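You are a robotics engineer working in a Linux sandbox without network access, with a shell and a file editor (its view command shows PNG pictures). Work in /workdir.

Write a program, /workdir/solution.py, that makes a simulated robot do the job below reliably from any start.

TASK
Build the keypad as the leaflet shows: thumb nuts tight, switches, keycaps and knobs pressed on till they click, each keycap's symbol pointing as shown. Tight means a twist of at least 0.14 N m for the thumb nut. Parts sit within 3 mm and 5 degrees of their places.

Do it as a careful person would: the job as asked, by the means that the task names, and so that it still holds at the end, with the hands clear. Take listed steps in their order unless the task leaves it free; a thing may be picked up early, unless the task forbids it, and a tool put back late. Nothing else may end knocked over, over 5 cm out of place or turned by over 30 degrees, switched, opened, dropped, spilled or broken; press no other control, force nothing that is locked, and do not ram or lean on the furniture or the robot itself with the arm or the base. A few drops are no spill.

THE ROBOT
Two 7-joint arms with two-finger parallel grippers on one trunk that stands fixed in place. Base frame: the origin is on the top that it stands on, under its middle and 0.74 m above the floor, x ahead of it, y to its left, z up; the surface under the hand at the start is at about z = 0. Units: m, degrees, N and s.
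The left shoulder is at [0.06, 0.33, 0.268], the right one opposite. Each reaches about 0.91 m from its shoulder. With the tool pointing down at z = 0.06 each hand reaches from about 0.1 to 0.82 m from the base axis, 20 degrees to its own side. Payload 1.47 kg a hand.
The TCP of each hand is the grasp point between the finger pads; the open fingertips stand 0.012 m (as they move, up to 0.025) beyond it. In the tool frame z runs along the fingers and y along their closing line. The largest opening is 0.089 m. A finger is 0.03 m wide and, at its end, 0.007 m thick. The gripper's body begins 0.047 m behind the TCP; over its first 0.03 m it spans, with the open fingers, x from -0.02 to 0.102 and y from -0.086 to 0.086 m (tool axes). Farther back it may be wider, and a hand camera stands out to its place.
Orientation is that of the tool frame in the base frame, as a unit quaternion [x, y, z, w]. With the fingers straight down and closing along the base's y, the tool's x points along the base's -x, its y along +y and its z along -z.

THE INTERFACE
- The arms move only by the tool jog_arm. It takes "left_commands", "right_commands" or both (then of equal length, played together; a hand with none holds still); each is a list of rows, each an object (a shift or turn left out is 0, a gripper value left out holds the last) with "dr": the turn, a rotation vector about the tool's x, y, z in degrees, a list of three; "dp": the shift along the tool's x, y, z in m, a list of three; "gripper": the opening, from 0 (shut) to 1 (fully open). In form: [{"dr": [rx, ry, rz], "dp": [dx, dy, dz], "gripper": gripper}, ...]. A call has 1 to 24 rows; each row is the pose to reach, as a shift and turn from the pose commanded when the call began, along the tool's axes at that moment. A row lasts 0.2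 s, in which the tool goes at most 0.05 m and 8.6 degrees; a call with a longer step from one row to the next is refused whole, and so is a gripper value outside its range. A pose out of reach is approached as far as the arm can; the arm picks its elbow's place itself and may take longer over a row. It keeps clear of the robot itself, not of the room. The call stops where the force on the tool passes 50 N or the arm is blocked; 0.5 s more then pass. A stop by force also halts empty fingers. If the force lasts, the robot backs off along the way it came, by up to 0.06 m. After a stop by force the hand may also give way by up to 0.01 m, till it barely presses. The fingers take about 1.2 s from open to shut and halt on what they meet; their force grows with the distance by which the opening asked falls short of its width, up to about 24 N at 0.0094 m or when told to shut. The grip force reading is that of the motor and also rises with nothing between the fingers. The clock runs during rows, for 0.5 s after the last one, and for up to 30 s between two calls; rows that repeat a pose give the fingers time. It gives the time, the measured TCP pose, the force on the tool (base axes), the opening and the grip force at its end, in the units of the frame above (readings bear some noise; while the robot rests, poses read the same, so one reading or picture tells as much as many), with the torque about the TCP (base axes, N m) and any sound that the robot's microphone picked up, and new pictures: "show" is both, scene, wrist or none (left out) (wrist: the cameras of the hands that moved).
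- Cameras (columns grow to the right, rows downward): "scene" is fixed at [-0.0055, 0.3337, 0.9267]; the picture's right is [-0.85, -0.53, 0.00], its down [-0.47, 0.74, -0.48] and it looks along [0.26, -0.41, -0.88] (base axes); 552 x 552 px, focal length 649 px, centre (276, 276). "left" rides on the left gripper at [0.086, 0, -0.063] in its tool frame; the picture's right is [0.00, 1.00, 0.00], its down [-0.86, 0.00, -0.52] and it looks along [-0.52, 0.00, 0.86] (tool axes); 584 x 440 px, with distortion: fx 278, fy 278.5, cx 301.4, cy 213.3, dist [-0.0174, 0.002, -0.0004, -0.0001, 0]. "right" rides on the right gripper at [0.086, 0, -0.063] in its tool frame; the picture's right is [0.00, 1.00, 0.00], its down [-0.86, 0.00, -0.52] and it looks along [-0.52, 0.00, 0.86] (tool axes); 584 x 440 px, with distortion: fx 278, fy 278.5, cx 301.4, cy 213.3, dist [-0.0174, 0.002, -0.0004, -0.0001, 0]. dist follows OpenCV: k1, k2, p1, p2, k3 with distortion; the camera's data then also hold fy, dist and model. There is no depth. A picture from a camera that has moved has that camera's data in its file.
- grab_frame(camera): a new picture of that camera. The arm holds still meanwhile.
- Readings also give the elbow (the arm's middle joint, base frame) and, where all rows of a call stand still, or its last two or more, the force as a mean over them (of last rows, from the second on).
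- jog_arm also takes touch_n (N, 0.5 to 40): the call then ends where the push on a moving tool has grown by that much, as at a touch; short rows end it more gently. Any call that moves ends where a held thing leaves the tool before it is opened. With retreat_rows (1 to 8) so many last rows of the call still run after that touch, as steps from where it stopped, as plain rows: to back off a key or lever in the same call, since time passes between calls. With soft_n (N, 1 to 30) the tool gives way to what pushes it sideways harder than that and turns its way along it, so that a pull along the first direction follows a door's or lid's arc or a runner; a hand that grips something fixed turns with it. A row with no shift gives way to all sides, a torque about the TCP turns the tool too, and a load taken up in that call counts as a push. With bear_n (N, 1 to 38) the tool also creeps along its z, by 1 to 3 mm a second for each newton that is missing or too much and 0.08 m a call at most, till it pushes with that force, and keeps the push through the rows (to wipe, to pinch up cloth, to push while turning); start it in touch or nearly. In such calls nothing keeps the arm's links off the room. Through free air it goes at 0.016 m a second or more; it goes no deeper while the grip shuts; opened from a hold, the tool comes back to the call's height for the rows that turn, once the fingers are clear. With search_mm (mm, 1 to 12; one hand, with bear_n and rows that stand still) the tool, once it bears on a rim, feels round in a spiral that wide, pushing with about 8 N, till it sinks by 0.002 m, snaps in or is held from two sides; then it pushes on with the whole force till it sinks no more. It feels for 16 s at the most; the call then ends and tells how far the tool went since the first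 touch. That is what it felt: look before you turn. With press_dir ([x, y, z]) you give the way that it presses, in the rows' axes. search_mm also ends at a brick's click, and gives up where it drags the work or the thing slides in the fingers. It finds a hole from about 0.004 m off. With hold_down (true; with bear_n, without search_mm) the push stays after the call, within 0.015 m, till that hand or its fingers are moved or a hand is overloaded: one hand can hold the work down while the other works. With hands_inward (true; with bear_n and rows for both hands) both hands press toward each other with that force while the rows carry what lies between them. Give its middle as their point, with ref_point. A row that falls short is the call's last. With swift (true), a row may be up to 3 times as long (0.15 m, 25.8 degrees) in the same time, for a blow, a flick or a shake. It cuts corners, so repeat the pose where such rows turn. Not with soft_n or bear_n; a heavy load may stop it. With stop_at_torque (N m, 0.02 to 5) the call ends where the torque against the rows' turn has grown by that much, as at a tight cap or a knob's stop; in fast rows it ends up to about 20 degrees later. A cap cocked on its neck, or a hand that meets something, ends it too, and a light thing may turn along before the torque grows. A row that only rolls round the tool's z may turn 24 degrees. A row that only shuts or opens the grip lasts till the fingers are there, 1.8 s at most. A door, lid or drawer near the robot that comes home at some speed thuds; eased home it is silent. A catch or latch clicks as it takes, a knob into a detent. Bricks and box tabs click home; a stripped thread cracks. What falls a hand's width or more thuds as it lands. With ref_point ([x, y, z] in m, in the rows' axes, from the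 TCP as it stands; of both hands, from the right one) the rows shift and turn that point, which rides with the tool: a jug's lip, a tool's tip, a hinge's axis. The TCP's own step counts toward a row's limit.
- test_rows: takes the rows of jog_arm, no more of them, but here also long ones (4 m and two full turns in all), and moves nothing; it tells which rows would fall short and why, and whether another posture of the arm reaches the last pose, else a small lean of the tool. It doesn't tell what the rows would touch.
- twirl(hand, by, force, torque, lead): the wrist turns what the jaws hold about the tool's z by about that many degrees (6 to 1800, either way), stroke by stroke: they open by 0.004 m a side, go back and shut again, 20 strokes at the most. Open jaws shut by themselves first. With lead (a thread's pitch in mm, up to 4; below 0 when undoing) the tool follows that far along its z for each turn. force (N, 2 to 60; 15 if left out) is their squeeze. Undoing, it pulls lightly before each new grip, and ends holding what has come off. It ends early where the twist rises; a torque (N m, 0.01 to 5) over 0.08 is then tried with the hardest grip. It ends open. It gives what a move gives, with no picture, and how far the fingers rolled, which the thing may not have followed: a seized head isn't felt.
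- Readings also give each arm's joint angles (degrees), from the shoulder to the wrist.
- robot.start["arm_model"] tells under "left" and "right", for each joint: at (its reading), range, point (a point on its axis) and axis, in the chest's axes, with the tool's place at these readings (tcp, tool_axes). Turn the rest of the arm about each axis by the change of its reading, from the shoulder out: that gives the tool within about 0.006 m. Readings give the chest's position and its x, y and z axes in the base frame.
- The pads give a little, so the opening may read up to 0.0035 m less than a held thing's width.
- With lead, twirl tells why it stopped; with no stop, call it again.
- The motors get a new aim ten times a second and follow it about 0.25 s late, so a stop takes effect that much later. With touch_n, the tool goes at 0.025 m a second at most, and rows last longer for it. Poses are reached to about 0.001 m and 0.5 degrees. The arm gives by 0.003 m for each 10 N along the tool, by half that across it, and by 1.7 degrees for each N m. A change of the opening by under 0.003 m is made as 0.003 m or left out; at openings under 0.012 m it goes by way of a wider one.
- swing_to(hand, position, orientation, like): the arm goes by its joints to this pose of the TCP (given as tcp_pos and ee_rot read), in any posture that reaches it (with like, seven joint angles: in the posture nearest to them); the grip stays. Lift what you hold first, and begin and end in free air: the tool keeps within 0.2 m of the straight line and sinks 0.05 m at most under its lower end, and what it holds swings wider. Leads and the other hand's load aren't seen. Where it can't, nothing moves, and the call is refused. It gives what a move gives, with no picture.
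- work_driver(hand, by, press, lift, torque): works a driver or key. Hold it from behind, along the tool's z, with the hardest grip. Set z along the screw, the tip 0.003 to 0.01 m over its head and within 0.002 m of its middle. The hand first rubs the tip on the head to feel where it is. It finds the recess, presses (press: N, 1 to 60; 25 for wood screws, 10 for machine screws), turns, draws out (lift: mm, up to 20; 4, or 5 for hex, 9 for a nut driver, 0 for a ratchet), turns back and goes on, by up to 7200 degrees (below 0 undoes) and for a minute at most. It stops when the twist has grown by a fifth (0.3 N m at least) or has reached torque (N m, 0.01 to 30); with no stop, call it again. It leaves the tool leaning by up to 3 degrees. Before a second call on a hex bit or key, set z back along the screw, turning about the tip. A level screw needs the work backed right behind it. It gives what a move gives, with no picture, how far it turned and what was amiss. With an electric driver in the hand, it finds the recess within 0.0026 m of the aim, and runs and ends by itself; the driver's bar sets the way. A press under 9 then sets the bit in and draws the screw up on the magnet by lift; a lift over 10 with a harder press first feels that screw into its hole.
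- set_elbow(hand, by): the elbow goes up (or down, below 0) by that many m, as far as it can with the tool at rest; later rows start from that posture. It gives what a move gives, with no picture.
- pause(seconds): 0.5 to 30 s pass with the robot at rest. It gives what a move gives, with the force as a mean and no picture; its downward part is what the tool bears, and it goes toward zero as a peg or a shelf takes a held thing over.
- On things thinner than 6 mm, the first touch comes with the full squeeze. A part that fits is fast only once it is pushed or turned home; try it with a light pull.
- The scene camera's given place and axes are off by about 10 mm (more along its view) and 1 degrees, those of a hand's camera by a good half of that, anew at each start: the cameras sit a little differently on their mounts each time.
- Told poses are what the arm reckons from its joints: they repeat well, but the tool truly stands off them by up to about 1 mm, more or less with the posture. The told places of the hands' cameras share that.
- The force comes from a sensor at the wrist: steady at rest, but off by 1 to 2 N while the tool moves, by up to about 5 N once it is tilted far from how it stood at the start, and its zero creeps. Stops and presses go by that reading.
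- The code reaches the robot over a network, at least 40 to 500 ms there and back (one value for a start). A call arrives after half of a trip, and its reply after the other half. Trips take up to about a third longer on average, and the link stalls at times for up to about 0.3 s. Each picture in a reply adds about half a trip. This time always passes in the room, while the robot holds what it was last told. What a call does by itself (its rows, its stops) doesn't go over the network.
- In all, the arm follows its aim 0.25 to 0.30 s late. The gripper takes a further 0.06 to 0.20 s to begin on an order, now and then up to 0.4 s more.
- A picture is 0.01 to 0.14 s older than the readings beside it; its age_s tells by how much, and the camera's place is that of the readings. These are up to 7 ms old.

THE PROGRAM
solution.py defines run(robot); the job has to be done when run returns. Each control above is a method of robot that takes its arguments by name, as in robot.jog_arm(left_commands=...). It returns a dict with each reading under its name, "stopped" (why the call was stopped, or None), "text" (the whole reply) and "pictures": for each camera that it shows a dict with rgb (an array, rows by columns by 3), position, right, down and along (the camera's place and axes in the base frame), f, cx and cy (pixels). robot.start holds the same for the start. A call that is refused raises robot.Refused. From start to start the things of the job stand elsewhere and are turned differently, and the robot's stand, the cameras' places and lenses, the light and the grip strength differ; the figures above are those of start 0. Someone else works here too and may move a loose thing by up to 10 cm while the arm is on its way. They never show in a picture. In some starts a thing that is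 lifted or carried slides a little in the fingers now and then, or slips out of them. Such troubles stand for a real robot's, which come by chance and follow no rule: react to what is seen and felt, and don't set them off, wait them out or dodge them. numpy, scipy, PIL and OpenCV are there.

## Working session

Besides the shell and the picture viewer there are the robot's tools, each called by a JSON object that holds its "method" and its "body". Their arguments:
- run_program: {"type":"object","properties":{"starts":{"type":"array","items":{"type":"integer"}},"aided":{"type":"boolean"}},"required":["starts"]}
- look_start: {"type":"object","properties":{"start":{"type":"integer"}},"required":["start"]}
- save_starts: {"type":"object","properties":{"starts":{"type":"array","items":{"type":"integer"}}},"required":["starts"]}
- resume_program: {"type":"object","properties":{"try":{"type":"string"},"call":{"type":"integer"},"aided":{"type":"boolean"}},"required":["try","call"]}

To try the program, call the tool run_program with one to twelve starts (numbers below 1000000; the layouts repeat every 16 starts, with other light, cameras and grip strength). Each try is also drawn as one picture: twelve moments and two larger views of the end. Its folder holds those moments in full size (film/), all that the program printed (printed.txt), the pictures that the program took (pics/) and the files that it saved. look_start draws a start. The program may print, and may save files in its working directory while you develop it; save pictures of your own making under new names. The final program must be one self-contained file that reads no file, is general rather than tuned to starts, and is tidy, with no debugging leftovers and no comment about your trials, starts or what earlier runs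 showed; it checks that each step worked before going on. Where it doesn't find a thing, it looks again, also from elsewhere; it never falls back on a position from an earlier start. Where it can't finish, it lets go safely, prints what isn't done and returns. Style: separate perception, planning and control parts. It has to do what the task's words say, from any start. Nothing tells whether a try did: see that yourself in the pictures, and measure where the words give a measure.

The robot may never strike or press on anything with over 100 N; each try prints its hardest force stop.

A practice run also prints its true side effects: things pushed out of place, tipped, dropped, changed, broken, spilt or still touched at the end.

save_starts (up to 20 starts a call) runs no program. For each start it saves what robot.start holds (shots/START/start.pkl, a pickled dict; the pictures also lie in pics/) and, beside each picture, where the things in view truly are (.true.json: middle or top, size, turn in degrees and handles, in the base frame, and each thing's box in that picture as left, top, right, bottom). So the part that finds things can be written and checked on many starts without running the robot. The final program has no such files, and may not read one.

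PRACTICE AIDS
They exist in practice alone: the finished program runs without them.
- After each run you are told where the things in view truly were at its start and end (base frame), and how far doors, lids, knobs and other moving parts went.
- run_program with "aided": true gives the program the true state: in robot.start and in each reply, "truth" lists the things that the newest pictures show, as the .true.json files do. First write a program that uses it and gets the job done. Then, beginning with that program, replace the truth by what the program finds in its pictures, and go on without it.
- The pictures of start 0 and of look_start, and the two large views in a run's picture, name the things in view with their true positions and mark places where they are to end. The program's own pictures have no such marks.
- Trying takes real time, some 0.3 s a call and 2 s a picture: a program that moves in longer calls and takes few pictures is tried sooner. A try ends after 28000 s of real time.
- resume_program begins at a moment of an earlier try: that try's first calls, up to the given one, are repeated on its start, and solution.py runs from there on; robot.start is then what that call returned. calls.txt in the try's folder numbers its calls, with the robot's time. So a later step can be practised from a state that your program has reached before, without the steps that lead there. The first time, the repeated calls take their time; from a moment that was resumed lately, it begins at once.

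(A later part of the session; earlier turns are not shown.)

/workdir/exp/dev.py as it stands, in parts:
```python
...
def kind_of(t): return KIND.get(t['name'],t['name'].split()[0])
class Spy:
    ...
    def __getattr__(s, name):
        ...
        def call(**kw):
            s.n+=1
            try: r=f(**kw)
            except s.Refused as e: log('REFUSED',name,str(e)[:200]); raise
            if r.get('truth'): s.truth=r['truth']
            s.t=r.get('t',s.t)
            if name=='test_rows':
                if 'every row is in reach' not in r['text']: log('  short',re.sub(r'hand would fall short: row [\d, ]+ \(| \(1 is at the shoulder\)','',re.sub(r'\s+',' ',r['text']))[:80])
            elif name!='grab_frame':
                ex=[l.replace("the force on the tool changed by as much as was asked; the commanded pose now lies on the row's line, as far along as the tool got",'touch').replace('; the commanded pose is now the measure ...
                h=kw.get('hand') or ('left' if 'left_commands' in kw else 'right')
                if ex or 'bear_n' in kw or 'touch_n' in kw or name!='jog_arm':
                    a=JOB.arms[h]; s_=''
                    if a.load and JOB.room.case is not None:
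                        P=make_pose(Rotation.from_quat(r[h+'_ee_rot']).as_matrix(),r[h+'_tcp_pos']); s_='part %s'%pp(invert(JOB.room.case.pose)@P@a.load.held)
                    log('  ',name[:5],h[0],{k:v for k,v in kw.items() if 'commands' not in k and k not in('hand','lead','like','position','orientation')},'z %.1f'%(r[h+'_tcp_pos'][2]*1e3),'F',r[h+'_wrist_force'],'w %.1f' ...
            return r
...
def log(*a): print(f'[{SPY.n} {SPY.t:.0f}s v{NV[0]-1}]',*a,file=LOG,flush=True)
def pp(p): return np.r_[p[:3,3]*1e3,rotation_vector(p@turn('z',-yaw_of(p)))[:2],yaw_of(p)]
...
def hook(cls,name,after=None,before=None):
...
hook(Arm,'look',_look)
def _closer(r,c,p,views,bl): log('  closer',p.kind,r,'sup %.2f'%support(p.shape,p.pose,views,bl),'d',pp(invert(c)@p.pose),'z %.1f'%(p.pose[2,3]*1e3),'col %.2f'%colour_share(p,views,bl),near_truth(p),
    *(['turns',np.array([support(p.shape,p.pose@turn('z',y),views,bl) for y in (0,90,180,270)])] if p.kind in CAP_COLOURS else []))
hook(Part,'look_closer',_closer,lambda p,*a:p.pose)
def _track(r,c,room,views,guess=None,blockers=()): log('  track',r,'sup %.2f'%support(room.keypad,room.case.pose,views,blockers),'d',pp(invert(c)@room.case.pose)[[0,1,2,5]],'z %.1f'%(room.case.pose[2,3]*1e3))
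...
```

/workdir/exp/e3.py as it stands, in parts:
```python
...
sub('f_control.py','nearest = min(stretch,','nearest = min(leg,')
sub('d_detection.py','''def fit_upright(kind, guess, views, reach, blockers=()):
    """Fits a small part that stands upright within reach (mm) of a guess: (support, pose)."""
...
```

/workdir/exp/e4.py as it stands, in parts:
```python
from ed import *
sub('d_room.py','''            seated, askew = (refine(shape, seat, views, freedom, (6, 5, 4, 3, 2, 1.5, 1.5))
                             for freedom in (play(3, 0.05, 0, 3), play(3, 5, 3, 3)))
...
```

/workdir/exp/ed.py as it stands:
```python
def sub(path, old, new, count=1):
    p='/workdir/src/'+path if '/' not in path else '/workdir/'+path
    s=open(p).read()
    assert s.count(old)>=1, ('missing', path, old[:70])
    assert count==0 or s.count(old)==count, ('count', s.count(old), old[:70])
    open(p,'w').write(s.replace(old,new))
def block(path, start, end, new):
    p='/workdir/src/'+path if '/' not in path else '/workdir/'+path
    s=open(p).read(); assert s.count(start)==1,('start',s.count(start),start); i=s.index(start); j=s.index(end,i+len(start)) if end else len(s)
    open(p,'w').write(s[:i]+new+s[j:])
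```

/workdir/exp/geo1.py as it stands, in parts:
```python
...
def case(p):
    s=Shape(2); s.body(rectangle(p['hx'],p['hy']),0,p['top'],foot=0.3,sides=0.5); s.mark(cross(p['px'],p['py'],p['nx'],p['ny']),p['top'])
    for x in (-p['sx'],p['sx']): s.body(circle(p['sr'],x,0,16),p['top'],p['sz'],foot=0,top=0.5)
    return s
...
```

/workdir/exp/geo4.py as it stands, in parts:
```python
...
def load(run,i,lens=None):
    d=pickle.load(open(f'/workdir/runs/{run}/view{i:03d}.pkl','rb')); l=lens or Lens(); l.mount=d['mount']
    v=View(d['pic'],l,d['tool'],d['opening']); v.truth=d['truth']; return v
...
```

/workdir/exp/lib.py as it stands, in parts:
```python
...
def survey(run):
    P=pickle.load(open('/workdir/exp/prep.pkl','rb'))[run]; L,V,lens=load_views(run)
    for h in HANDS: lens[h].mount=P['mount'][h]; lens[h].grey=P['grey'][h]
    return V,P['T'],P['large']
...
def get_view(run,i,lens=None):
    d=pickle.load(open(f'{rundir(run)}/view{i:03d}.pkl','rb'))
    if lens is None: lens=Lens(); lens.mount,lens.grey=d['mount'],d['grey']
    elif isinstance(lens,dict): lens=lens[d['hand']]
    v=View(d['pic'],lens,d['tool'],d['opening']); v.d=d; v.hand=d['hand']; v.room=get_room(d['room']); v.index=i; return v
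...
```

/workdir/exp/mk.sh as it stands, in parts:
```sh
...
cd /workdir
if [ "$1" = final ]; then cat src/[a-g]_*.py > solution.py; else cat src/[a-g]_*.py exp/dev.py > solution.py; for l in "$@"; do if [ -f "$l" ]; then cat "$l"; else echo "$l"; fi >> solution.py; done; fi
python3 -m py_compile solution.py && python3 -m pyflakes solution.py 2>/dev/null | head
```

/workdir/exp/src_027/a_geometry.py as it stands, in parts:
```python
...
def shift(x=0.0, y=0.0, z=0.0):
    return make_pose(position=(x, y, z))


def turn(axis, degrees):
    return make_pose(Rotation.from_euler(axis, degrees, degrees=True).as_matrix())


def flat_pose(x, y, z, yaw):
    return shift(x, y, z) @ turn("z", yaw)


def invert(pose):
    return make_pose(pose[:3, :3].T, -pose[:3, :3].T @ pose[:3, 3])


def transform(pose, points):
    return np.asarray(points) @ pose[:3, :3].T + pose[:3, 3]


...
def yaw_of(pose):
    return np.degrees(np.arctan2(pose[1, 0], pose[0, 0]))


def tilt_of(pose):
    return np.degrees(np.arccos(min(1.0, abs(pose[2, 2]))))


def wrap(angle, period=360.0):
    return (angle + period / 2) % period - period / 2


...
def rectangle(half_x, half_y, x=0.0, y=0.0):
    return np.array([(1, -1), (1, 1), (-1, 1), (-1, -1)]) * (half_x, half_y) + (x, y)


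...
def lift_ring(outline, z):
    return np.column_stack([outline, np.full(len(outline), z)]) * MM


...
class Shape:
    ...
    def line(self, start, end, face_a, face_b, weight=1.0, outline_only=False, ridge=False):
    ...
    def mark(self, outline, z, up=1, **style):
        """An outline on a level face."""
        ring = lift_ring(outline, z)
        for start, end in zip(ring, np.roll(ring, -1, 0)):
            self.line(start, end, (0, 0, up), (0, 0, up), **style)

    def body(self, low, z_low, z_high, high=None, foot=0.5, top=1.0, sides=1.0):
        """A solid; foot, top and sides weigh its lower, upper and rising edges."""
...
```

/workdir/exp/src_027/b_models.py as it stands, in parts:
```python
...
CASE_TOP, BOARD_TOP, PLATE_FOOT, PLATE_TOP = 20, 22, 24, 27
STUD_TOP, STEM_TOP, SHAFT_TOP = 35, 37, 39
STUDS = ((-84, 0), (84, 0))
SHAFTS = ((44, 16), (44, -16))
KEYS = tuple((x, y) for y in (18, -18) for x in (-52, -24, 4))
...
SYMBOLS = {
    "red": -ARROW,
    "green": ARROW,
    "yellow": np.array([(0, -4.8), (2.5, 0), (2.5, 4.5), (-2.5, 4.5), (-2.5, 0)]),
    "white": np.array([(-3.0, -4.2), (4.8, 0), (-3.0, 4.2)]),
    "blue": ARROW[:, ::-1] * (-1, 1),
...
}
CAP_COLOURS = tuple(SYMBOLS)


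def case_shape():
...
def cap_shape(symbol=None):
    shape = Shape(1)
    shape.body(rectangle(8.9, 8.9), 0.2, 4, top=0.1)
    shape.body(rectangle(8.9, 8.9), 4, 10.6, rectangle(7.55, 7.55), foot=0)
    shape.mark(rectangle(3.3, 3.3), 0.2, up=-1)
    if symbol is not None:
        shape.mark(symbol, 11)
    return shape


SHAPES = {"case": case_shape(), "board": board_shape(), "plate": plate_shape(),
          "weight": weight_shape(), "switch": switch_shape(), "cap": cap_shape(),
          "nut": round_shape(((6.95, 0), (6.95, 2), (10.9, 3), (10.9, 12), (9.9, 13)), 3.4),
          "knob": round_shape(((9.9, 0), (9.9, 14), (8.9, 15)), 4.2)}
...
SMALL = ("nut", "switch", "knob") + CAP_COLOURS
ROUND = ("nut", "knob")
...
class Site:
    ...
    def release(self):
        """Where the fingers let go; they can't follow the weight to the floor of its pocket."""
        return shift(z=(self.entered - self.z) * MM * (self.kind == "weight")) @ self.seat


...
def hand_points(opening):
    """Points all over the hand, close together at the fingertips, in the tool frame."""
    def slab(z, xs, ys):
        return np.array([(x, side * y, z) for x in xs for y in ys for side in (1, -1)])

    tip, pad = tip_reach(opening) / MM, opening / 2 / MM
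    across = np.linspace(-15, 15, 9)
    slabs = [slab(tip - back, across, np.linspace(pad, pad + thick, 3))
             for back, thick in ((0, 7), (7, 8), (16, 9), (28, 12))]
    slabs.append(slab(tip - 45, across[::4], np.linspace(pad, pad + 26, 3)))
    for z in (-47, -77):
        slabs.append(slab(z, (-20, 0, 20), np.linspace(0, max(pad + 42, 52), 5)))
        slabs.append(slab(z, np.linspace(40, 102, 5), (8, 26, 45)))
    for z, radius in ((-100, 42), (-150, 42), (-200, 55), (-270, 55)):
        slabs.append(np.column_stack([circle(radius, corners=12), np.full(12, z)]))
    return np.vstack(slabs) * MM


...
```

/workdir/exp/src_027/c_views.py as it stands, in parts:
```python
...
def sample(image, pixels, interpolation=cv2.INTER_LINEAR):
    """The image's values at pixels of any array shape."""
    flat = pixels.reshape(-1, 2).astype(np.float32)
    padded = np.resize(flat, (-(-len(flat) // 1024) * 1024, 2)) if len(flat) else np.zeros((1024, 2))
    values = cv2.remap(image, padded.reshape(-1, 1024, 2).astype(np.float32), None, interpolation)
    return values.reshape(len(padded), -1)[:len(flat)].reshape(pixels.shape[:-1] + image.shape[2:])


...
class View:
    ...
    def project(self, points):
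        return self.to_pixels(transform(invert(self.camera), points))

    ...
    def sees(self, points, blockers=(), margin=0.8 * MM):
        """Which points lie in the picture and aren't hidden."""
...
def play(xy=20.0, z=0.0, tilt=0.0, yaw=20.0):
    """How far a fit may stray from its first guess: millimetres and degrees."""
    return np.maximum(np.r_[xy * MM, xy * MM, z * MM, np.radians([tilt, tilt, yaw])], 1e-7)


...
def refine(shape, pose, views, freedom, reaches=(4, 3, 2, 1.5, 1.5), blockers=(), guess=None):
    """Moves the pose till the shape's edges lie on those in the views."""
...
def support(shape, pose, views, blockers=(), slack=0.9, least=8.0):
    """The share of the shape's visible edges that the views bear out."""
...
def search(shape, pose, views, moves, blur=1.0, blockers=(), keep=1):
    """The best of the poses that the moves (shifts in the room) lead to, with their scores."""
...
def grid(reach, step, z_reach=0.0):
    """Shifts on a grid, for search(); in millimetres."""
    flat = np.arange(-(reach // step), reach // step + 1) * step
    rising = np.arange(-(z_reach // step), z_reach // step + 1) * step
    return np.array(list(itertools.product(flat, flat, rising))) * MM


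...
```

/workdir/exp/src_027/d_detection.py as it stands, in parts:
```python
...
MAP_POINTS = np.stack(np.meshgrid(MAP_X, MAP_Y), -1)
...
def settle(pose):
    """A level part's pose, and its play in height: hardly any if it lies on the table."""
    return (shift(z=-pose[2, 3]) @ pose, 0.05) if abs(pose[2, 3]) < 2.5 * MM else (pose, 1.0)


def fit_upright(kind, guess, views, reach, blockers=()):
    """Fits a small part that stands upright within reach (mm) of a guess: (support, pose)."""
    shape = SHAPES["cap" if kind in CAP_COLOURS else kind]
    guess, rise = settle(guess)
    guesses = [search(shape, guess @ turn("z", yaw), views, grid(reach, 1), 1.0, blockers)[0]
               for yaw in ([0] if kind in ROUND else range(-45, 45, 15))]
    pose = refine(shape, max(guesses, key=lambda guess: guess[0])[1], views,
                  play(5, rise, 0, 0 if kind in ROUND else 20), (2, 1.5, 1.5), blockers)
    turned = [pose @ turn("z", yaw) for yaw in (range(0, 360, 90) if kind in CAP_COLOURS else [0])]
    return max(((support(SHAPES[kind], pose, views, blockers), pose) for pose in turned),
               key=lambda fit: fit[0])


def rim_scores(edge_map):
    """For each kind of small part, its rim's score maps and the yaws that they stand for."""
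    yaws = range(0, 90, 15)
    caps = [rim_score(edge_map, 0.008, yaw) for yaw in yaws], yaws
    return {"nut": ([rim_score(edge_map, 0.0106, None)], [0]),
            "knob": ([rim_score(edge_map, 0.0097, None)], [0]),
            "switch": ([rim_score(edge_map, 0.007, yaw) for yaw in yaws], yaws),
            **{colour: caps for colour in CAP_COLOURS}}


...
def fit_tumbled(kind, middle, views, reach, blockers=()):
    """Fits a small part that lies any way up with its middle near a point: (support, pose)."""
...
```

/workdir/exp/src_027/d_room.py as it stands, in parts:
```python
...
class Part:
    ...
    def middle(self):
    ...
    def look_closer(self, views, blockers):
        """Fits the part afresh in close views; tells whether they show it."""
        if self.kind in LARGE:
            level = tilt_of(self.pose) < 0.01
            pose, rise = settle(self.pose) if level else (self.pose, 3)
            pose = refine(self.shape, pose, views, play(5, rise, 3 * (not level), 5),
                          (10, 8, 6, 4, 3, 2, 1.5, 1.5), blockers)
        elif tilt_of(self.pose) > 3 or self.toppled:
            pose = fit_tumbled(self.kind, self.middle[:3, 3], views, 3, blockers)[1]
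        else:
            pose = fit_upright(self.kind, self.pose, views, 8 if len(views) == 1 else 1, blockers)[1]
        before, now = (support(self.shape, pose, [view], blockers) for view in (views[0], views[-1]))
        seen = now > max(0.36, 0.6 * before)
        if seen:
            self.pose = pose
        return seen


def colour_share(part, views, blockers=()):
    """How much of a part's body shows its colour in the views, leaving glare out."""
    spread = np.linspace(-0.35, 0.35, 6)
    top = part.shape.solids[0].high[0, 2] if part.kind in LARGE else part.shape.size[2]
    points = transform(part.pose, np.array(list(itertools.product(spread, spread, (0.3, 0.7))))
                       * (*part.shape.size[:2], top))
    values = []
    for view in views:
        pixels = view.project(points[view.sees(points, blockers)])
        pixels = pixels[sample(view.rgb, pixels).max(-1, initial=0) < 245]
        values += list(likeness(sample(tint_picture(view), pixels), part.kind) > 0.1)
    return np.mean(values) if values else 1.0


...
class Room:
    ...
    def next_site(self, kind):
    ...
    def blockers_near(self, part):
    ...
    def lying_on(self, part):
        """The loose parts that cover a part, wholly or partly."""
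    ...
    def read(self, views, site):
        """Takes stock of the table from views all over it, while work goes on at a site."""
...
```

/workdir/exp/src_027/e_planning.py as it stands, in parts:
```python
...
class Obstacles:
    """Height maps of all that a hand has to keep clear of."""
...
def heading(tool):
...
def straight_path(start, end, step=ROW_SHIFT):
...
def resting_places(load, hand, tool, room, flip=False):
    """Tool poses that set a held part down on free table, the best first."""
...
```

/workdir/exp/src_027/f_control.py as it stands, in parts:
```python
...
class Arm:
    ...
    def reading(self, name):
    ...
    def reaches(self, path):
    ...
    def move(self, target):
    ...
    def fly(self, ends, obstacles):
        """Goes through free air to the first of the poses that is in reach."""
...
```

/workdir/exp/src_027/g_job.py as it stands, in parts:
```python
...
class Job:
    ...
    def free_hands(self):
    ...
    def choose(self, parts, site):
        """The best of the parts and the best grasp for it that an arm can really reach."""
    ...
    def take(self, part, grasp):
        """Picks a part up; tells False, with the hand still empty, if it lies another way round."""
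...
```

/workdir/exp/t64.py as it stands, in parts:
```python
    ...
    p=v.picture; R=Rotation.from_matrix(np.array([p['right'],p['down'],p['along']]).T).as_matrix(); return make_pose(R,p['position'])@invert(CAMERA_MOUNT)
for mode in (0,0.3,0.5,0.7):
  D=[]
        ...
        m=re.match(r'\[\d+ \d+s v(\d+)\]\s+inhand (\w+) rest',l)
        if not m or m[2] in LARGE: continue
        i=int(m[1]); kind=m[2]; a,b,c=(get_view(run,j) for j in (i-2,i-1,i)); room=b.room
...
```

```bash
cd /workdir/exp && cat > e1.py <<'E'
from ed import *
sub('b_models.py','''    shape.body(rectangle(8.9, 8.9), 0.2, 4, top=0.1)
    shape.body(rectangle(8.9, 8.9), 4, 10.6, rectangle(7.55, 7.55), foot=0)
''','''    shape.body(rectangle(8.9, 8.9), 0.2, 4, top=0)
    shape.body(rectangle(8.9, 8.9), 4, 10.6, rectangle(7.55, 7.55), foot=0, top=0.5)
    skirt, crown = shape.solids
    for i in range(4):
        shape.line(crown.low[i], crown.low[(i + 1) % 4], skirt.sides[i], crown.sides[i],
                   outline_only=True)
''')
sub('b_models.py','''CAP_COLOURS = tuple(SYMBOLS)
''','''CAP_COLOURS = tuple(SYMBOLS)
DARK_SYMBOLS = ("yellow", "white")
''')
sub('b_models.py','''        shape.mark(symbol, 11)''','''        shape.mark(symbol, CAP_HEIGHT)''')
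sub('b_models.py','''STUD_TOP, STEM_TOP, SHAFT_TOP = 35, 37, 39
''','''STUD_TOP, STEM_TOP, SHAFT_TOP = 35, 37, 39
CAP_HEIGHT = 11
''')
block('d_detection.py','def fit_upright','def rim_scores','''def read_symbol(kind, pose, views, blockers=()):
    """The four ways that a keycap may face as (how well its symbol matches, pose), best first."""
    steps, moves = np.arange(-5.5, 5.6, 0.5), grid(1.5, 0.5)
    face = np.array(list(itertools.product(steps, steps)))
    ink = np.tanh([cv2.pointPolygonTest(np.float32(SYMBOLS[kind]), point, True) * 2 for point in face])
    ink *= -1 if kind in DARK_SYMBOLS else 1
    points, matches = transform(pose, lift_ring(face, CAP_HEIGHT)), np.zeros((4, len(moves)))
    for view in views:
        seen = view.sees(points, blockers)
        if seen.mean() > 0.6:
            light = sample(view.lifted, view.project(points[seen] + moves[:, None])).mean(-1)
            inks = [np.rot90(ink.reshape(len(steps), -1), turns).ravel()[seen] for turns in range(4)]
            matches += np.corrcoef(inks, light + 1e-3 * ink[seen])[:4, 4:] / len(views)
    return sorted(((match.max(), shift(*moves[match.argmax()]) @ pose @ turn("z", 90 * turns))
                   for turns, match in enumerate(matches)), key=lambda way: -way[0])


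def fit_upright(kind, guess, views, reach, blockers=()):
    """Fits a small part that stands upright within reach (mm) of a guess: (support, pose)."""
    shape = SHAPES["cap" if kind in CAP_COLOURS else kind]
    guess, rise = settle(guess)
    freedom = play(5, rise, 0, 0 if kind in ROUND else 20)
    guesses = [search(shape, guess @ turn("z", yaw), views, grid(reach, 1), 1.0, blockers)[0]
               for yaw in ([0] if kind in ROUND else range(-45, 45, 15))]
    pose = refine(shape, max(guesses, key=lambda guess: guess[0])[1], views, freedom,
                  (2, 1.5, 1.5), blockers)
    if kind in CAP_COLOURS:
        pose = refine(SHAPES[kind], read_symbol(kind, pose, views, blockers)[0][1], views, freedom,
                      (2, 1.5, 1.5), blockers)
    return support(SHAPES[kind], pose, views, blockers), pose


''')
E
cat ed.py; python3 e1.py; cat > t66.py <<'E'
from lib import *
import re
D=[]
for run in ('027_start10','027_start1'):
    L=open(f'/workdir/runs/{run}/log.txt').read().split('\n')
    for l in L:
        m=re.match(r'\[\d+ \d+s v(\d+)\]\s+(closer|inhand|inspect) (\w+) ',l)
        if not m or m[3] not in CAP_COLOURS or 'none' in l: continue
        i=int(m[1]); kind=m[3]; v=get_view(run,i); room=v.room
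        if m[2]=='closer' or 'rest' in l:
            part=[p for p in room.loose if p.kind==kind][0]; pose=part.pose; bl=room.blockers_near(part)
        elif m[2]=='inhand': pose=v.tool@v.d['load'][1]; bl=[]
        else: pose=room.case.pose@room.next_site(kind).seat; bl=[]
        q,p=fit_upright(kind,pose,[v],4,bl) if 'air' not in l and m[2]!='inspect' else (0,pose)
        W=read_symbol(kind,p,[v],bl); T=[t for t in v.d['truth'] if t['name'].startswith(kind)]
        print(run[4:],i,m[2][:4],kind,'q %.2f'%q,np.array([w[0] for w in W]),'yaw err %s'%(T and '%.0f'%wrap(T[0]['yaw']-yaw_of(W[0][1]))),(invert(v.tool)[:3,:3]@(W[0][1][:3,3]-p[:3,3]))[:2]*1e3)
E
python3 t66.py; sed -i 's/for mode in (0,0.3,0.5,0.7):/for mode in (0,0.4):/; s/m\[2\] in LARGE/m[2] not in CAP_COLOURS/' t64.py; python3 t64.py
```

```text
def sub(path, old, new, count=1):
    p='/workdir/src/'+path if '/' not in path else '/workdir/'+path
    s=open(p).read()
    assert s.count(old)>=1, ('missing', path, old[:70])
    assert count==0 or s.count(old)==count, ('count', s.count(old), old[:70])
    open(p,'w').write(s.replace(old,new))
def block(path, start, end, new):
    p='/workdir/src/'+path if '/' not in path else '/workdir/'+path
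    s=open(p).read(); assert s.count(start)==1,('start',s.count(start),start); i=s.index(start); j=s.index(end,i+len(start)) if end else len(s)
    open(p,'w').write(s[:i]+new+s[j:])
start10 157 clos red q 0.67 [0.97 0.76 0.71 0.68] yaw err 1 [0. 0.]
start10 158 clos red q 0.66 [0.97 0.76 0.71 0.68] yaw err -0 [0. 0.]
start10 159 clos red q 0.74 [0.99 0.78 0.7  0.68] yaw err 0 [0. 0.]
start10 160 inha red q 0.58 [0.97 0.78 0.69 0.66] yaw err 0 [0. 0.]
start10 161 inha red q 0.00 [0.85 0.69 0.62 0.58] yaw err -0 [-0.5  -0.03]
start10 162 insp red q 0.00 [0.84 0.7  0.64 0.6 ] yaw err 2 [0.5  0.05]
start10 163 clos green q 0.75 [0.98 0.78 0.71 0.71] yaw err 1 [0. 0.]
start10 164 clos green q 0.82 [0.96 0.78 0.73 0.73] yaw err 1 [0. 0.]
start10 165 inha green q 0.68 [0.76 0.64 0.6  0.58] yaw err -2 [-0.28  0.39]
start10 166 clos green q 0.73 [0.98 0.78 0.71 0.69] yaw err -0 [0. 0.]
start10 167 clos green q 0.76 [0.99 0.8  0.72 0.72] yaw err 0 [0. 0.]
start10 168 inha green q 0.76 [0.99 0.8  0.7  0.7 ] yaw err 1 [0. 0.]
start10 169 inha green q 0.00 [0.83 0.71 0.61 0.59] yaw err -0 [-1.   -0.07]
start10 170 insp green q 0.00 [0.88 0.71 0.64 0.62] yaw err 0 [-0.5  -0.03]
start10 171 clos yellow q 0.76 [0.96 0.81 0.66 0.64] yaw err -1 [0. 0.]
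start10 172 clos yellow q 0.76 [0.95 0.82 0.66 0.64] yaw err 0 [0. 0.]
start10 189 clos yellow q 0.78 [0.97 0.81 0.66 0.65] yaw err -0 [0. 0.]
start10 190 clos yellow q 0.73 [0.95 0.82 0.64 0.63] yaw err -0 [0. 0.]
start10 191 inha yellow q 0.68 [0.86 0.62 0.46 0.44] yaw err -1 [0. 0.]
start10 192 inha yellow q 0.00 [0.91 0.78 0.54 0.47] yaw err -1 [-1.   -0.06]
start10 193 insp yellow q 0.00 [0.97 0.81 0.67 0.65] yaw err 0 [-0.53  0.47]
start10 194 clos white q 0.71 [0.96 0.77 0.76 0.68] yaw err 0 [0. 0.]
start10 195 clos white q 0.76 [0.95 0.76 0.74 0.66] yaw err 0 [0. 0.]
start10 196 inha white q 0.72 [0.87 0.66 0.64 0.56] yaw err 1 [0. 0.]
start10 197 clos white q 0.83 [0.95 0.74 0.73 0.64] yaw err -0 [0. 0.]
start10 198 clos white q 0.79 [0.95 0.76 0.76 0.66] yaw err -1 [-0.36  0.35]
start10 199 inha white q 0.69 [0.88 0.69 0.64 0.56] yaw err -1 [0. 0.]
start10 200 inha white q 0.00 [0.5  0.38 0.37 0.34] yaw err -0 [-0.5  -0.04]
start10 201 insp white q 0.00 [0.87 0.69 0.66 0.61] yaw err 1 [0. 0.]
start10 202 clos blue q 0.75 [0.97 0.77 0.69 0.69] yaw err [] [0. 0.]
start10 203 clos blue q 0.76 [0.93 0.73 0.66 0.65] yaw err [] [0. 0.]
start10 204 inha blue q 0.65 [0.93 0.74 0.73 0.71] yaw err [] [0. 0.]
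start10 205 inha blue q 0.00 [0.95 0.76 0.75 0.74] yaw err [] [-0.46 -0.53]
start10 206 insp blue q 0.00 [0.97 0.77 0.73 0.71] yaw err [] [-0.46 -0.53]
start10 207 clos purple q 0.74 [0.94 0.46 0.39 0.38] yaw err [] [0. 0.]
start10 208 clos purple q 0.70 [0.97 0.45 0.39 0.39] yaw err [] [0. 0.]
start10 209 inha purple q 0.61 [0.93 0.48 0.44 0.43] yaw err [] [0. 0.]
start10 210 inha purple q 0.00 [0.96 0.48 0.44 0.36] yaw err [] [0. 0.]
start10 211 insp purple q 0.00 [0.96 0.42 0.39 0.31] yaw err [] [0.46 0.53]
start1 103 clos red q 0.67 [0.97 0.79 0.72 0.69] yaw err 1 [0. 0.]
start1 104 clos red q 0.65 [0.95 0.81 0.73 0.71] yaw err 0 [0. 0.]
start1 105 clos red q 0.62 [0.94 0.76 0.7  0.68] yaw err -0 [ 0.2  -0.45]
start1 106 inha red q 0.59 [0.83 0.75 0.7  0.67] yaw err 0 [-0.2   0.45]
start1 107 clos red q 0.62 [0.98 0.79 0.74 0.72] yaw err -0 [0. 0.]
start1 108 clos red q 0.61 [0.98 0.78 0.73 0.72] yaw err -0 [0. 0.]
start1 109 clos red q 0.68 [0.98 0.81 0.72 0.72] yaw err 0 [0. 0.]
start1 110 clos red q 0.62 [0.98 0.79 0.72 0.71] yaw err -1 [0. 0.]
start1 111 clos red q 0.74 [0.98 0.81 0.71 0.7 ] yaw err 1 [0. 0.]
start1 112 inha red q 0.57 [0.96 0.8  0.68 0.66] yaw err 0 [0. 0.]
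start1 113 inha red q 0.00 [0.94 0.75 0.63 0.62] yaw err 1 [ 0.5  -0.01]
start1 114 insp red q 0.00 [0.96 0.77 0.69 0.68] yaw err 1 [0.51 0.49]
start1 115 clos green q 0.59 [0.98 0.79 0.73 0.71] yaw err -0 [0. 0.]
start1 132 clos green q 0.64 [0.98 0.8  0.74 0.71] yaw err -0 [0. 0.]
start1 133 clos green q 0.57 [0.96 0.8  0.69 0.69] yaw err -1 [-0.48  0.15]
start1 134 inha green q 0.48 [0.93 0.78 0.65 0.63] yaw err -0 [-0.47  0.16]
start1 135 inha green q 0.00 [0.92 0.78 0.68 0.66] yaw err 1 [-0.5   0.01]
start1 136 insp green q 0.00 [0.95 0.8  0.72 0.68] yaw err 1 [-0.99  0.53]
start1 137 clos yellow q 0.67 [0.97 0.83 0.69 0.67] yaw err -0 [0. 0.]
start1 138 clos yellow q 0.68 [0.93 0.8  0.64 0.63] yaw err -0 [0. 0.]
start1 139 inha yellow q 0.17 [0.62 0.52 0.28 0.19] yaw err 2 [-1.85  1.04]
start1 140 inha yellow q 0.00 [0.74 0.61 0.36 0.35] yaw err -1 [-0.01 -0.5 ]
start1 141 insp yellow q 0.00 [0.98 0.84 0.69 0.67] yaw err -0 [0. 0.]
start1 142 clos white q 0.70 [0.97 0.78 0.77 0.68] yaw err -0 [-0.48  0.13]
start1 143 clos white q 0.70 [0.9  0.75 0.73 0.65] yaw err -0 [-0.48  0.13]
start1 160 clos white q 0.71 [0.97 0.79 0.79 0.7 ] yaw err 0 [-0.48  0.13]
start1 161 clos white q 0.69 [0.91 0.76 0.74 0.66] yaw err -0 [0. 0.]
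start1 162 inha white q 0.29 [0.8  0.72 0.64 0.6 ] yaw err 3 [-1.32  0.87]
start1 163 inha white q 0.00 [0.76 0.62 0.62 0.54] yaw err -0 [-0.5   0.01]
start1 164 insp white q 0.00 [0.95 0.8  0.79 0.72] yaw err -0 [-0.99  0.53]
start1 165 clos blue q 0.65 [0.97 0.81 0.74 0.73] yaw err [] [0. 0.]
start1 166 clos blue q 0.66 [0.95 0.79 0.77 0.75] yaw err [] [0. 0.]
start1 167 inha blue q 0.57 [0.9  0.72 0.68 0.68] yaw err [] [0. 0.]
start1 168 inha blue q 0.00 [0.86 0.74 0.73 0.71] yaw err [] [0. 0.]
start1 169 insp blue q 0.00 [0.96 0.78 0.73 0.72] yaw err [] [0. 0.]
start1 170 clos purple q 0.55 [0.97 0.48 0.46 0.38] yaw err [] [0. 0.]
start1 171 clos purple q 0.59 [0.95 0.48 0.47 0.4 ] yaw err [] [0. 0.]
start1 172 inha purple q 0.58 [0.91 0.5  0.48 0.44] yaw err [] [0. 0.]
start1 173 inha purple q 0.00 [0.88 0.53 0.49 0.41] yaw err [] [0. 0.]
start1 174 insp purple q 0.00 [0.93 0.5  0.44 0.35] yaw err [] [ 0.99 -0.53]
0 mean [-0.2  -0.04 -0.24 -0.22  0.22  0.7   0.68  0.27] sd [0.34 0.26 0.35 0.54 0.48 0.07 0.09 0.44] z left -0.06732182107301911 0.5197427943829548 right 0.32630284031257994 0.41840884816005175
0.4 mean [-0.18 -0.07 -0.18 -0.25  0.17  0.69  0.69  0.27] sd [0.24 0.2  0.28 0.49 0.39 0.06 0.08 0.44] z left 0.23253416379558392 0.4580571971138168 right 0.14594441139199296 0.36462000533933847
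```

```bash
cd /workdir/exp && cat > e2.py <<'E'
from ed import *
block('b_models.py','''    for z in (-47, -77):''','''    for z, radius in ((-100''','''    for z, step in ((-41, 7), (-77, 20)):
        slabs.append(slab(z, np.arange(-22, 24, step), np.arange(max(pad + 44, 54), 0, -step)))
        slabs.append(slab(z, np.arange(104, 24, -step), np.arange(46, 0, -step)))
''')
sub('b_models.py','''    """Points all over the hand, close together at the fingertips, in the tool frame."""''','''    """Points all over the hand in the tool frame, with a margin in front of its hard body."""''')
block('d_room.py','''        elif tilt_of(self.pose) > 3 or self.toppled:''','''def colour_share''','''        elif tilt_of(self.pose) > 3 or self.toppled:
            pose = fit_tumbled(self.kind, self.middle[:3, 3], views, 3, blockers)[1]
        else:
            pose = fit_upright(self.kind, self.pose, views[-1:], 8 if len(views) == 1 else 2, blockers)[1]
        before, now = (support(self.shape, pose, [view], blockers) for view in (views[0], views[-1]))
        seen = now > max(0.36, 0.6 * before)
        if seen:
            self.pose = pose
        return seen


''')
sub('exp/dev.py',"""'left joints','right joints'))]""","""'left joints','right joints','stops so far'))]""")
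sub('exp/dev.py',"""def _closer(""","""def _follow(r,c,a,path,*x,**k):
    if not r and not a.reply['stopped']: log('  NOT ARRIVED',a.hand,pp(invert(path[-1])@a.pose),'J',a.reading('joint angles'),'rows',len(path))
hook(Arm,'follow',_follow)
def _closer(""")
sub('exp/dev.py',""",
    *(['turns',np.array([support(p.shape,p.pose@turn('z',y),views,bl) for y in (0,90,180,270)])] if p.kind in CAP_COLOURS else []))""",""",
    *(['sym',np.array([w[0] for w in read_symbol(p.kind,p.pose,views[-1:],bl)[:2]])] if p.kind in CAP_COLOURS else []))""")
E
python3 e2.py; cat > x_drop.py <<'E'
def drop_parts(job):
    def step(_):
        rng=np.random.default_rng(int(abs(job.arms['left'].pose[0,3])*1e5)); room=job.room; done=[]
        for kind in ('nut','knob','switch','red','white','nut','knob','switch','blue','switch'):
            parts=[p for p in room.loose if p.kind==kind and p not in done and not room.lying_on(p)]
            try:
                part,grasp=job.choose(parts,None)
                if not job.take(part,grasp): 
                    part,grasp=job.choose([part],None); assert job.take(part,grasp)
                arm=job.arms[grasp.hand]; ob=Obstacles(room,part)
                above=arm.fly([shift(z=0.045)@p for p in resting_places(arm.load,arm.hand,arm.aim,room)[:8]],ob)
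                for pitch in (rng.uniform(35,62),30,15,0):
                    m=above@arm.load.held@part.shape.middle
                    t=shift(*m[:3,3])@turn('z',heading(above))@turn('y',pitch)@turn('z',-heading(above))@shift(*-m[:3,3])@above
                    if arm.reaches(straight_path(arm.aim,t)): break
                arm.move(t); arm.release(0.02); log('DROPPED',kind,'pitch %.0f'%pitch,pp(m)[:3]); arm.move(above); arm.rise(0.04)
                part.pose=flat_pose(*m[:2,3],0,0); room.loose.append(part); done.append(part)
                area=np.float32(np.linalg.norm(MAP_POINTS-m[:2,3],axis=-1)<0.035)*0.02; room.clutter=np.maximum(room.clutter,area)
            except Setback: job.free_hands()
        job.survey()
    def close_views(_):
        T={}
        for v in job.views:
            for t in pickle.load(open(f'view{v.index:03d}.pkl','rb'))['truth']:
                if kind_of(t) in SMALL and t.get('tilt',0)>10: T[tuple(t['centre'])]=t
        for t in T.values():
            log('TOPPLED',kind_of(t),t['centre'],t['yaw'],t['tilt'])
    job.steps=lambda:[('drop',step,None),('views',close_views,None)]
EXPERIMENT=drop_parts
E
cd .. && exp/mk.sh exp/x_drop.py && python3 - <<'E'
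import sys; sys.path.insert(0,'/workdir/exp')
from lib import *
print(len(hand_points(0.03)))
E
```

```text
618
```

{"method": "run_program", "body": {"starts": [4,7,8], "aided": true}}

```text
start 4: the program ran to its end; ended at 435 s after 306 calls; force stops 0; side effects: none; picture: runs/028_start4/film.png
truly, at the start (base frame, m): keypad case middle [0.276, 0.072, 0.017], turned -99.0 degrees; brass weight middle [0.292, 0.356, 0.005], turned 164.0 degrees; circuit board middle [0.331, 0.259, 0.017], turned -14.0 degrees; switch plate middle [0.443, -0.039, 0.016], turned -94.0 degrees; thumb nut middle [0.234, -0.143, 0.007], turned 38.0 degrees; thumb nut middle [0.089, -0.126, 0.007], turned 27.0 degrees; key switch middle [0.135, 0.228, 0.008], turned -10.0 degrees; key switch middle [0.366, 0.046, 0.008], turned 75.0 degrees; key switch middle [0.124, 0.181, 0.008], turned -103.0 degrees; key switch middle [0.079, 0.148, 0.008], turned -80.0 degrees; key switch middle [0.12, 0.116, 0.008], turned 92.0 degrees; key switch middle [0.376, 0.146, 0.008], turned 106.0 degrees; red keycap middle [0.229, -0.059, 0.006], turned 44.0 degrees; green keycap middle [0.153, -0.135, 0.006], turned 175.0 degrees; yellow keycap middle [0.286, -0.082, 0.006], turned -21.0 degrees; white keycap middle [0.179, -0.214, 0.006], turned -68.0 degrees
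truly, at the end (base frame, m): keypad case middle [0.276, 0.072, 0.017], turned -99.0 degrees; brass weight middle [0.292, 0.356, 0.005], turned 164.0 degrees; circuit board middle [0.331, 0.259, 0.017], turned -14.0 degrees; switch plate middle [0.443, -0.039, 0.016], turned -94.0 degrees; thumb nut middle [0.227, -0.144, 0.007], turned 0.0 degrees; thumb nut middle [0.169, 0.059, 0.007], turned -11.0 degrees; key switch middle [0.135, 0.228, 0.008], turned -10.0 degrees; key switch middle [0.341, 0.029, 0.007], turned 75.0 degrees; key switch middle [0.124, 0.181, 0.008], turned -103.0 degrees; key switch middle [0.079, 0.148, 0.008], turned -80.0 degrees; key switch middle [0.208, 0.062, 0.007], turned 153.0 degrees; key switch middle [0.405, 0.18, 0.009], turned -16.0 degrees; red keycap middle [0.229, -0.059, 0.006], turned 44.0 degrees; green keycap middle [0.153, -0.135, 0.006], turned 175.0 degrees; yellow keycap middle [0.286, -0.082, 0.006], turned -21.0 degrees; white keycap middle [0.266, -0.231, 0.006], turned -109.0 degrees
The keypad is built.

start 7: the program ran to its end; ended at 477 s after 315 calls; force stops 0; side effects: none; picture: runs/028_start7/film.png
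truly, at the start (base frame, m): keypad case middle [0.259, 0.045, 0.017], turned -87.0 degrees; brass weight middle [0.156, 0.214, 0.005], turned 172.0 degrees; circuit board middle [0.374, 0.331, 0.01], turned 13.0 degrees; switch plate middle [0.385, -0.055, 0.016], turned -90.0 degrees; thumb nut middle [0.062, -0.157, 0.007], turned 24.0 degrees; thumb nut middle [0.157, -0.106, 0.007], turned -128.0 degrees; key switch middle [0.321, 0.095, 0.008], turned -62.0 degrees; key switch middle [0.32, 0.051, 0.008], turned 167.0 degrees; key switch middle [0.262, 0.197, 0.008], turned 126.0 degrees; key switch middle [0.263, 0.249, 0.008], turned -48.0 degrees; key switch middle [0.299, 0.354, 0.008], turned -76.0 degrees; key switch middle [0.078, 0.163, 0.008], turned -166.0 degrees; red keycap middle [0.112, -0.033, 0.006], turned 31.0 degrees; green keycap middle [0.376, -0.25, 0.006], turned -161.0 degrees; yellow keycap middle [0.095, -0.102, 0.006], turned 101.0 degrees; white keycap middle [0.162, 0.046, 0.006], turned -130.0 degrees
truly, at the end (base frame, m): keypad case middle [0.259, 0.045, 0.017], turned -87.0 degrees; brass weight middle [0.156, 0.214, 0.005], turned 172.0 degrees; circuit board middle [0.374, 0.331, 0.01], turned 13.0 degrees; switch plate middle [0.385, -0.055, 0.016], turned -90.0 degrees; thumb nut middle [0.432, -0.239, 0.007], turned -64.0 degrees; thumb nut middle [0.186, -0.094, 0.007], turned -6.0 degrees; key switch middle [0.321, 0.168, 0.008], turned -61.0 degrees; key switch middle [0.249, -0.158, 0.007], turned -14.0 degrees; key switch middle [0.262, 0.197, 0.008], turned 126.0 degrees; key switch middle [0.263, 0.249, 0.008], turned -48.0 degrees; key switch middle [0.314, 0.212, 0.007], turned 92.0 degrees; key switch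 middle [0.078, 0.163, 0.008], turned -166.0 degrees; red keycap middle [0.287, -0.162, 0.009], turned -177.0 degrees; green keycap middle [0.376, -0.25, 0.006], turned -161.0 degrees; yellow keycap middle [0.095, -0.102, 0.006], turned 101.0 degrees; white keycap middle [0.185, 0.022, 0.009], turned -105.0 degrees
The keypad is built.

start 8: the program ran to its end; ended at 482 s after 281 calls; force stops 0; side effects: none; picture: runs/028_start8/film.png
truly, at the start (base frame, m): keypad case middle [0.252, -0.016, 0.017], turned -96.0 degrees; brass weight middle [0.203, 0.194, 0.005], turned -82.0 degrees; circuit board middle [0.435, -0.078, 0.027], turned -90.0 degrees; switch plate middle [0.435, -0.154, 0.016], turned -90.0 degrees; thumb nut middle [0.426, -0.285, 0.007], turned 24.0 degrees; thumb nut middle [0.363, -0.265, 0.007], turned -94.0 degrees; key switch middle [0.27, -0.167, 0.008], turned 120.0 degrees; key switch middle [0.4, 0.197, 0.008], turned -76.0 degrees; key switch middle [0.361, 0.211, 0.008], turned -135.0 degrees; key switch middle [0.183, -0.096, 0.008], turned 25.0 degrees; key switch middle [0.251, 0.304, 0.008], turned -80.0 degrees; key switch middle [0.145, -0.07, 0.008], turned 79.0 degrees; red keycap middle [0.324, -0.183, 0.006], turned -104.0 degrees; green keycap middle [0.275, -0.316, 0.006], turned -119.0 degrees; yellow keycap middle [0.256, -0.228, 0.006], turned -159.0 degrees; white keycap middle [0.113, -0.236, 0.006], turned 153.0 degrees
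truly, at the end (base frame, m): keypad case middle [0.252, -0.016, 0.017], turned -96.0 degrees; brass weight middle [0.203, 0.194, 0.005], turned -82.0 degrees; circuit board middle [0.435, -0.078, 0.027], turned -90.0 degrees; switch plate middle [0.435, -0.154, 0.016], turned -90.0 degrees; thumb nut middle [0.506, -0.323, 0.011], turned 31.0 degrees; thumb nut middle [0.308, -0.27, 0.011], turned 145.0 degrees; key switch middle [0.27, -0.167, 0.008], turned 120.0 degrees; key switch middle [0.4, 0.197, 0.008], turned -76.0 degrees; key switch middle [0.361, 0.211, 0.008], turned -135.0 degrees; key switch middle [0.283, -0.118, 0.007], turned 157.0 degrees; key switch middle [0.251, 0.304, 0.008], turned -80.0 degrees; key switch middle [0.1, -0.025, 0.008], turned 83.0 degrees; red keycap middle [0.336, 0.041, 0.006], turned -90.0 degrees; green keycap middle [0.275, -0.316, 0.006], turned -119.0 degrees; yellow keycap middle [0.256, -0.228, 0.006], turned -159.0 degrees; white keycap middle [0.205, 0.056, 0.009], turned -104.0 degrees
The keypad is built.
```

```bash
cd /workdir && for s in 4 7 8; do echo "== $s"; grep -h "SETBACK\|DROPPED\|TOPPLED\|NOT ARR\|SURVEY\|STEP\|Trace\|Error\|leant\|blocked" runs/028_start$s/log.txt | sed -E 's/ +/ /g' | cut -c1-210; done
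```

```text
== 4
[0 0s v-1] STEP 0 step None call 0
[54 61s v15] SURVEY 1 cpu 26 views 16 case [276.09 71.3 0.65 -98.77] missing {} odd [('board', array([332.61, 258.87, 6.92, 0.19, -3.96, -14.15])), ('plate', array([443. , -39.34, 14.66, 0. , -0. , -93.71]))]
[72 115s v18] DROPPED nut pitch 51 [ 240. -142. 51.5]
[91 139s v21] DROPPED knob pitch 55 [180. -22. 52.5]
[111 168s v24] DROPPED switch pitch 54 [348. 26. 52.5]
[122 181s v26] SETBACK something is in the way of the fingers at the red
[140 202s v29] DROPPED white pitch 30 [ 288. -226. 50.]
[160 233s v32] DROPPED nut pitch 45 [180. 62. 51.5]
[181 260s v35] jog_a r {} z 65.1 F [0.1, 0.0, 0.4] w 19.2 part [116.84 85.17 49.46 -58.78 -9.15 99.38] ['the right wrist leant on something, up to 5 N']
[182 262s v35] jog_a r {} z 63.1 F [0.2, -0.3, 0.3] w 38.4 ['the right wrist leant on something, up to 5 N']
[182 262s v35] DROPPED knob pitch 60 [348. -58. 52.5]
[203 293s v38] jog_a l {} z 65.3 F [0.2, 0.1, 0.2] w 13.6 part [-98.07 75.59 48.36 -55.09 -24.25 113.4 ] ['the left wrist leant on something, up to 4 N']
[204 295s v38] DROPPED switch pitch 60 [372. 158. 52.5]
[226 324s v41] DROPPED blue pitch 57 [ 360. -142. 50.]
[248 354s v44] DROPPED switch pitch 15 [204. 134. 52.5]
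[303 416s v60] SURVEY 2 cpu 14 views 16 case [276.03 71.37 0.78 -98.8 ] missing {'white': 1, 'blue': 1, 'switch': 2, 'knob': 1} odd [('board', array([332.73, 259.02, 6.75, 0.22, -3.93, -14.18])), ('plate', arra
[303 416s v60] STEP 1 close_views None call 303
[303 416s v60] TOPPLED switch [0.341, 0.029, 0.007] 75.0 102
[303 416s v60] TOPPLED switch [0.208, 0.062, 0.007] 153.0 102
[303 416s v60] TOPPLED switch [0.405, 0.18, 0.009] -16.0 56
[303 416s v60] TOPPLED white [0.266, -0.231, 0.006] -109.0 180
== 7
[0 0s v-1] STEP 0 step None call 0
[54 64s v15] SURVEY 1 cpu 29 views 16 case [258.94 45.23 0.38 -87.23] missing {} odd [('plate', array([384.83, -54.87, 13.43, 0. , -0. , -90.07]))]
[71 117s v18] DROPPED nut pitch 56 [180. -82. 51.5]
[83 136s v20] NOT ARRIVED right [ -1.66 -0.8 -16.79 -0.46 -0. 0.46] J [175.2, -75.8, -91.4, 129.4, -80.0, 79.6, -56.0] rows 8
[83 136s v20] SETBACK something is in the way of the fingers at the knob
[104 168s v23] DROPPED switch pitch 43 [ 228. -154. 52.5]
[124 200s v26] DROPPED red pitch 43 [ 288. -214. 50.]
[146 232s v29] DROPPED white pitch 60 [180. 26. 50.]
[167 266s v32] jog_a r {} z 71.4 F [0.0, -0.2, -0.4] w 21.1 part [289.23 156.73 43.98 -15.67 18.36 9.68] ['the right wrist leant on something, up to 18 N', 'stopped in row 6 (right hand): the arm was blocked']
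[167 266s v32] SETBACK the arm was stopped on a short move
[197 309s v35] DROPPED knob pitch 15 [180. 110. 52.5]
[216 334s v38] DROPPED switch pitch 50 [324. 170. 52.5]
[235 360s v41] DROPPED blue pitch 55 [312. -94. 50.]
[257 390s v44] DROPPED switch pitch 46 [312. 242. 52.5]
[312 458s v60] SURVEY 2 cpu 14 views 16 case [258.93 45.31 0.57 -87.24] missing {'red': 1, 'white': 1, 'switch': 3, 'knob': 1} odd [('plate', array([385.24, -54.65, 12.83, -0. , -0. , -90. ]))]
[312 458s v60] STEP 1 close_views None call 312
[312 458s v60] TOPPLED switch [0.321, 0.168, 0.008] -61.0 74
[312 458s v60] TOPPLED switch [0.249, -0.158, 0.007] -14.0 102
[312 458s v60] TOPPLED switch [0.314, 0.212, 0.007] 92.0 144
[312 458s v60] TOPPLED red [0.287, -0.162, 0.009] -177.0 101
[312 458s v60] TOPPLED white [0.185, 0.022, 0.009] -105.0 101
== 8
[0 0s v-1] STEP 0 step None call 0
[54 75s v15] SURVEY 1 cpu 32 views 16 case [251.83 -15.35 0.58 -95.61] missing {'plate': 1} odd [('board', array([433.79, -78.37, 17.69, 0. , -0. , -89.68]))]
[71 132s v18] DROPPED nut pitch 48 [ 348. -262. 51.5]
[91 170s v21] DROPPED knob pitch 60 [264. 134. 52.5]
[110 200s v24] DROPPED switch pitch 37 [ 324. -118. 52.5]
[129 230s v27] DROPPED red pitch 55 [336. 26. 50.]
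[155 267s v30] DROPPED white pitch 53 [180. 62. 50.]
[178 307s v33] DROPPED nut pitch 41 [ 504. -298. 51.5]
[190 330s v35] SETBACK something is in the way of the fingers at the knob
[200 346s v37] SETBACK the switch isn't where it was
[218 374s v40] DROPPED blue pitch 56 [360. -46. 50.]
[225 386s v41] SETBACK the switch isn't where it was
[278 458s v57] SURVEY 2 cpu 18 views 16 case [252.06 -15.53 0.13 -95.52] missing {'plate': 1, 'white': 1, 'nut': 2, 'switch': 1, 'knob': 1} odd [('board', array([434.24, -78.3 , 17.17, 0. , -0. , -89.84]))]
[278 458s v57] STEP 1 close_views None call 278
[278 458s v57] TOPPLED nut [0.506, -0.323, 0.011] 31.0 90
[278 458s v57] TOPPLED nut [0.308, -0.27, 0.011] 145.0 90
[278 458s v57] TOPPLED switch [0.283, -0.118, 0.007] 157.0 102
[278 458s v57] TOPPLED white [0.205, 0.056, 0.009] -104.0 101
```

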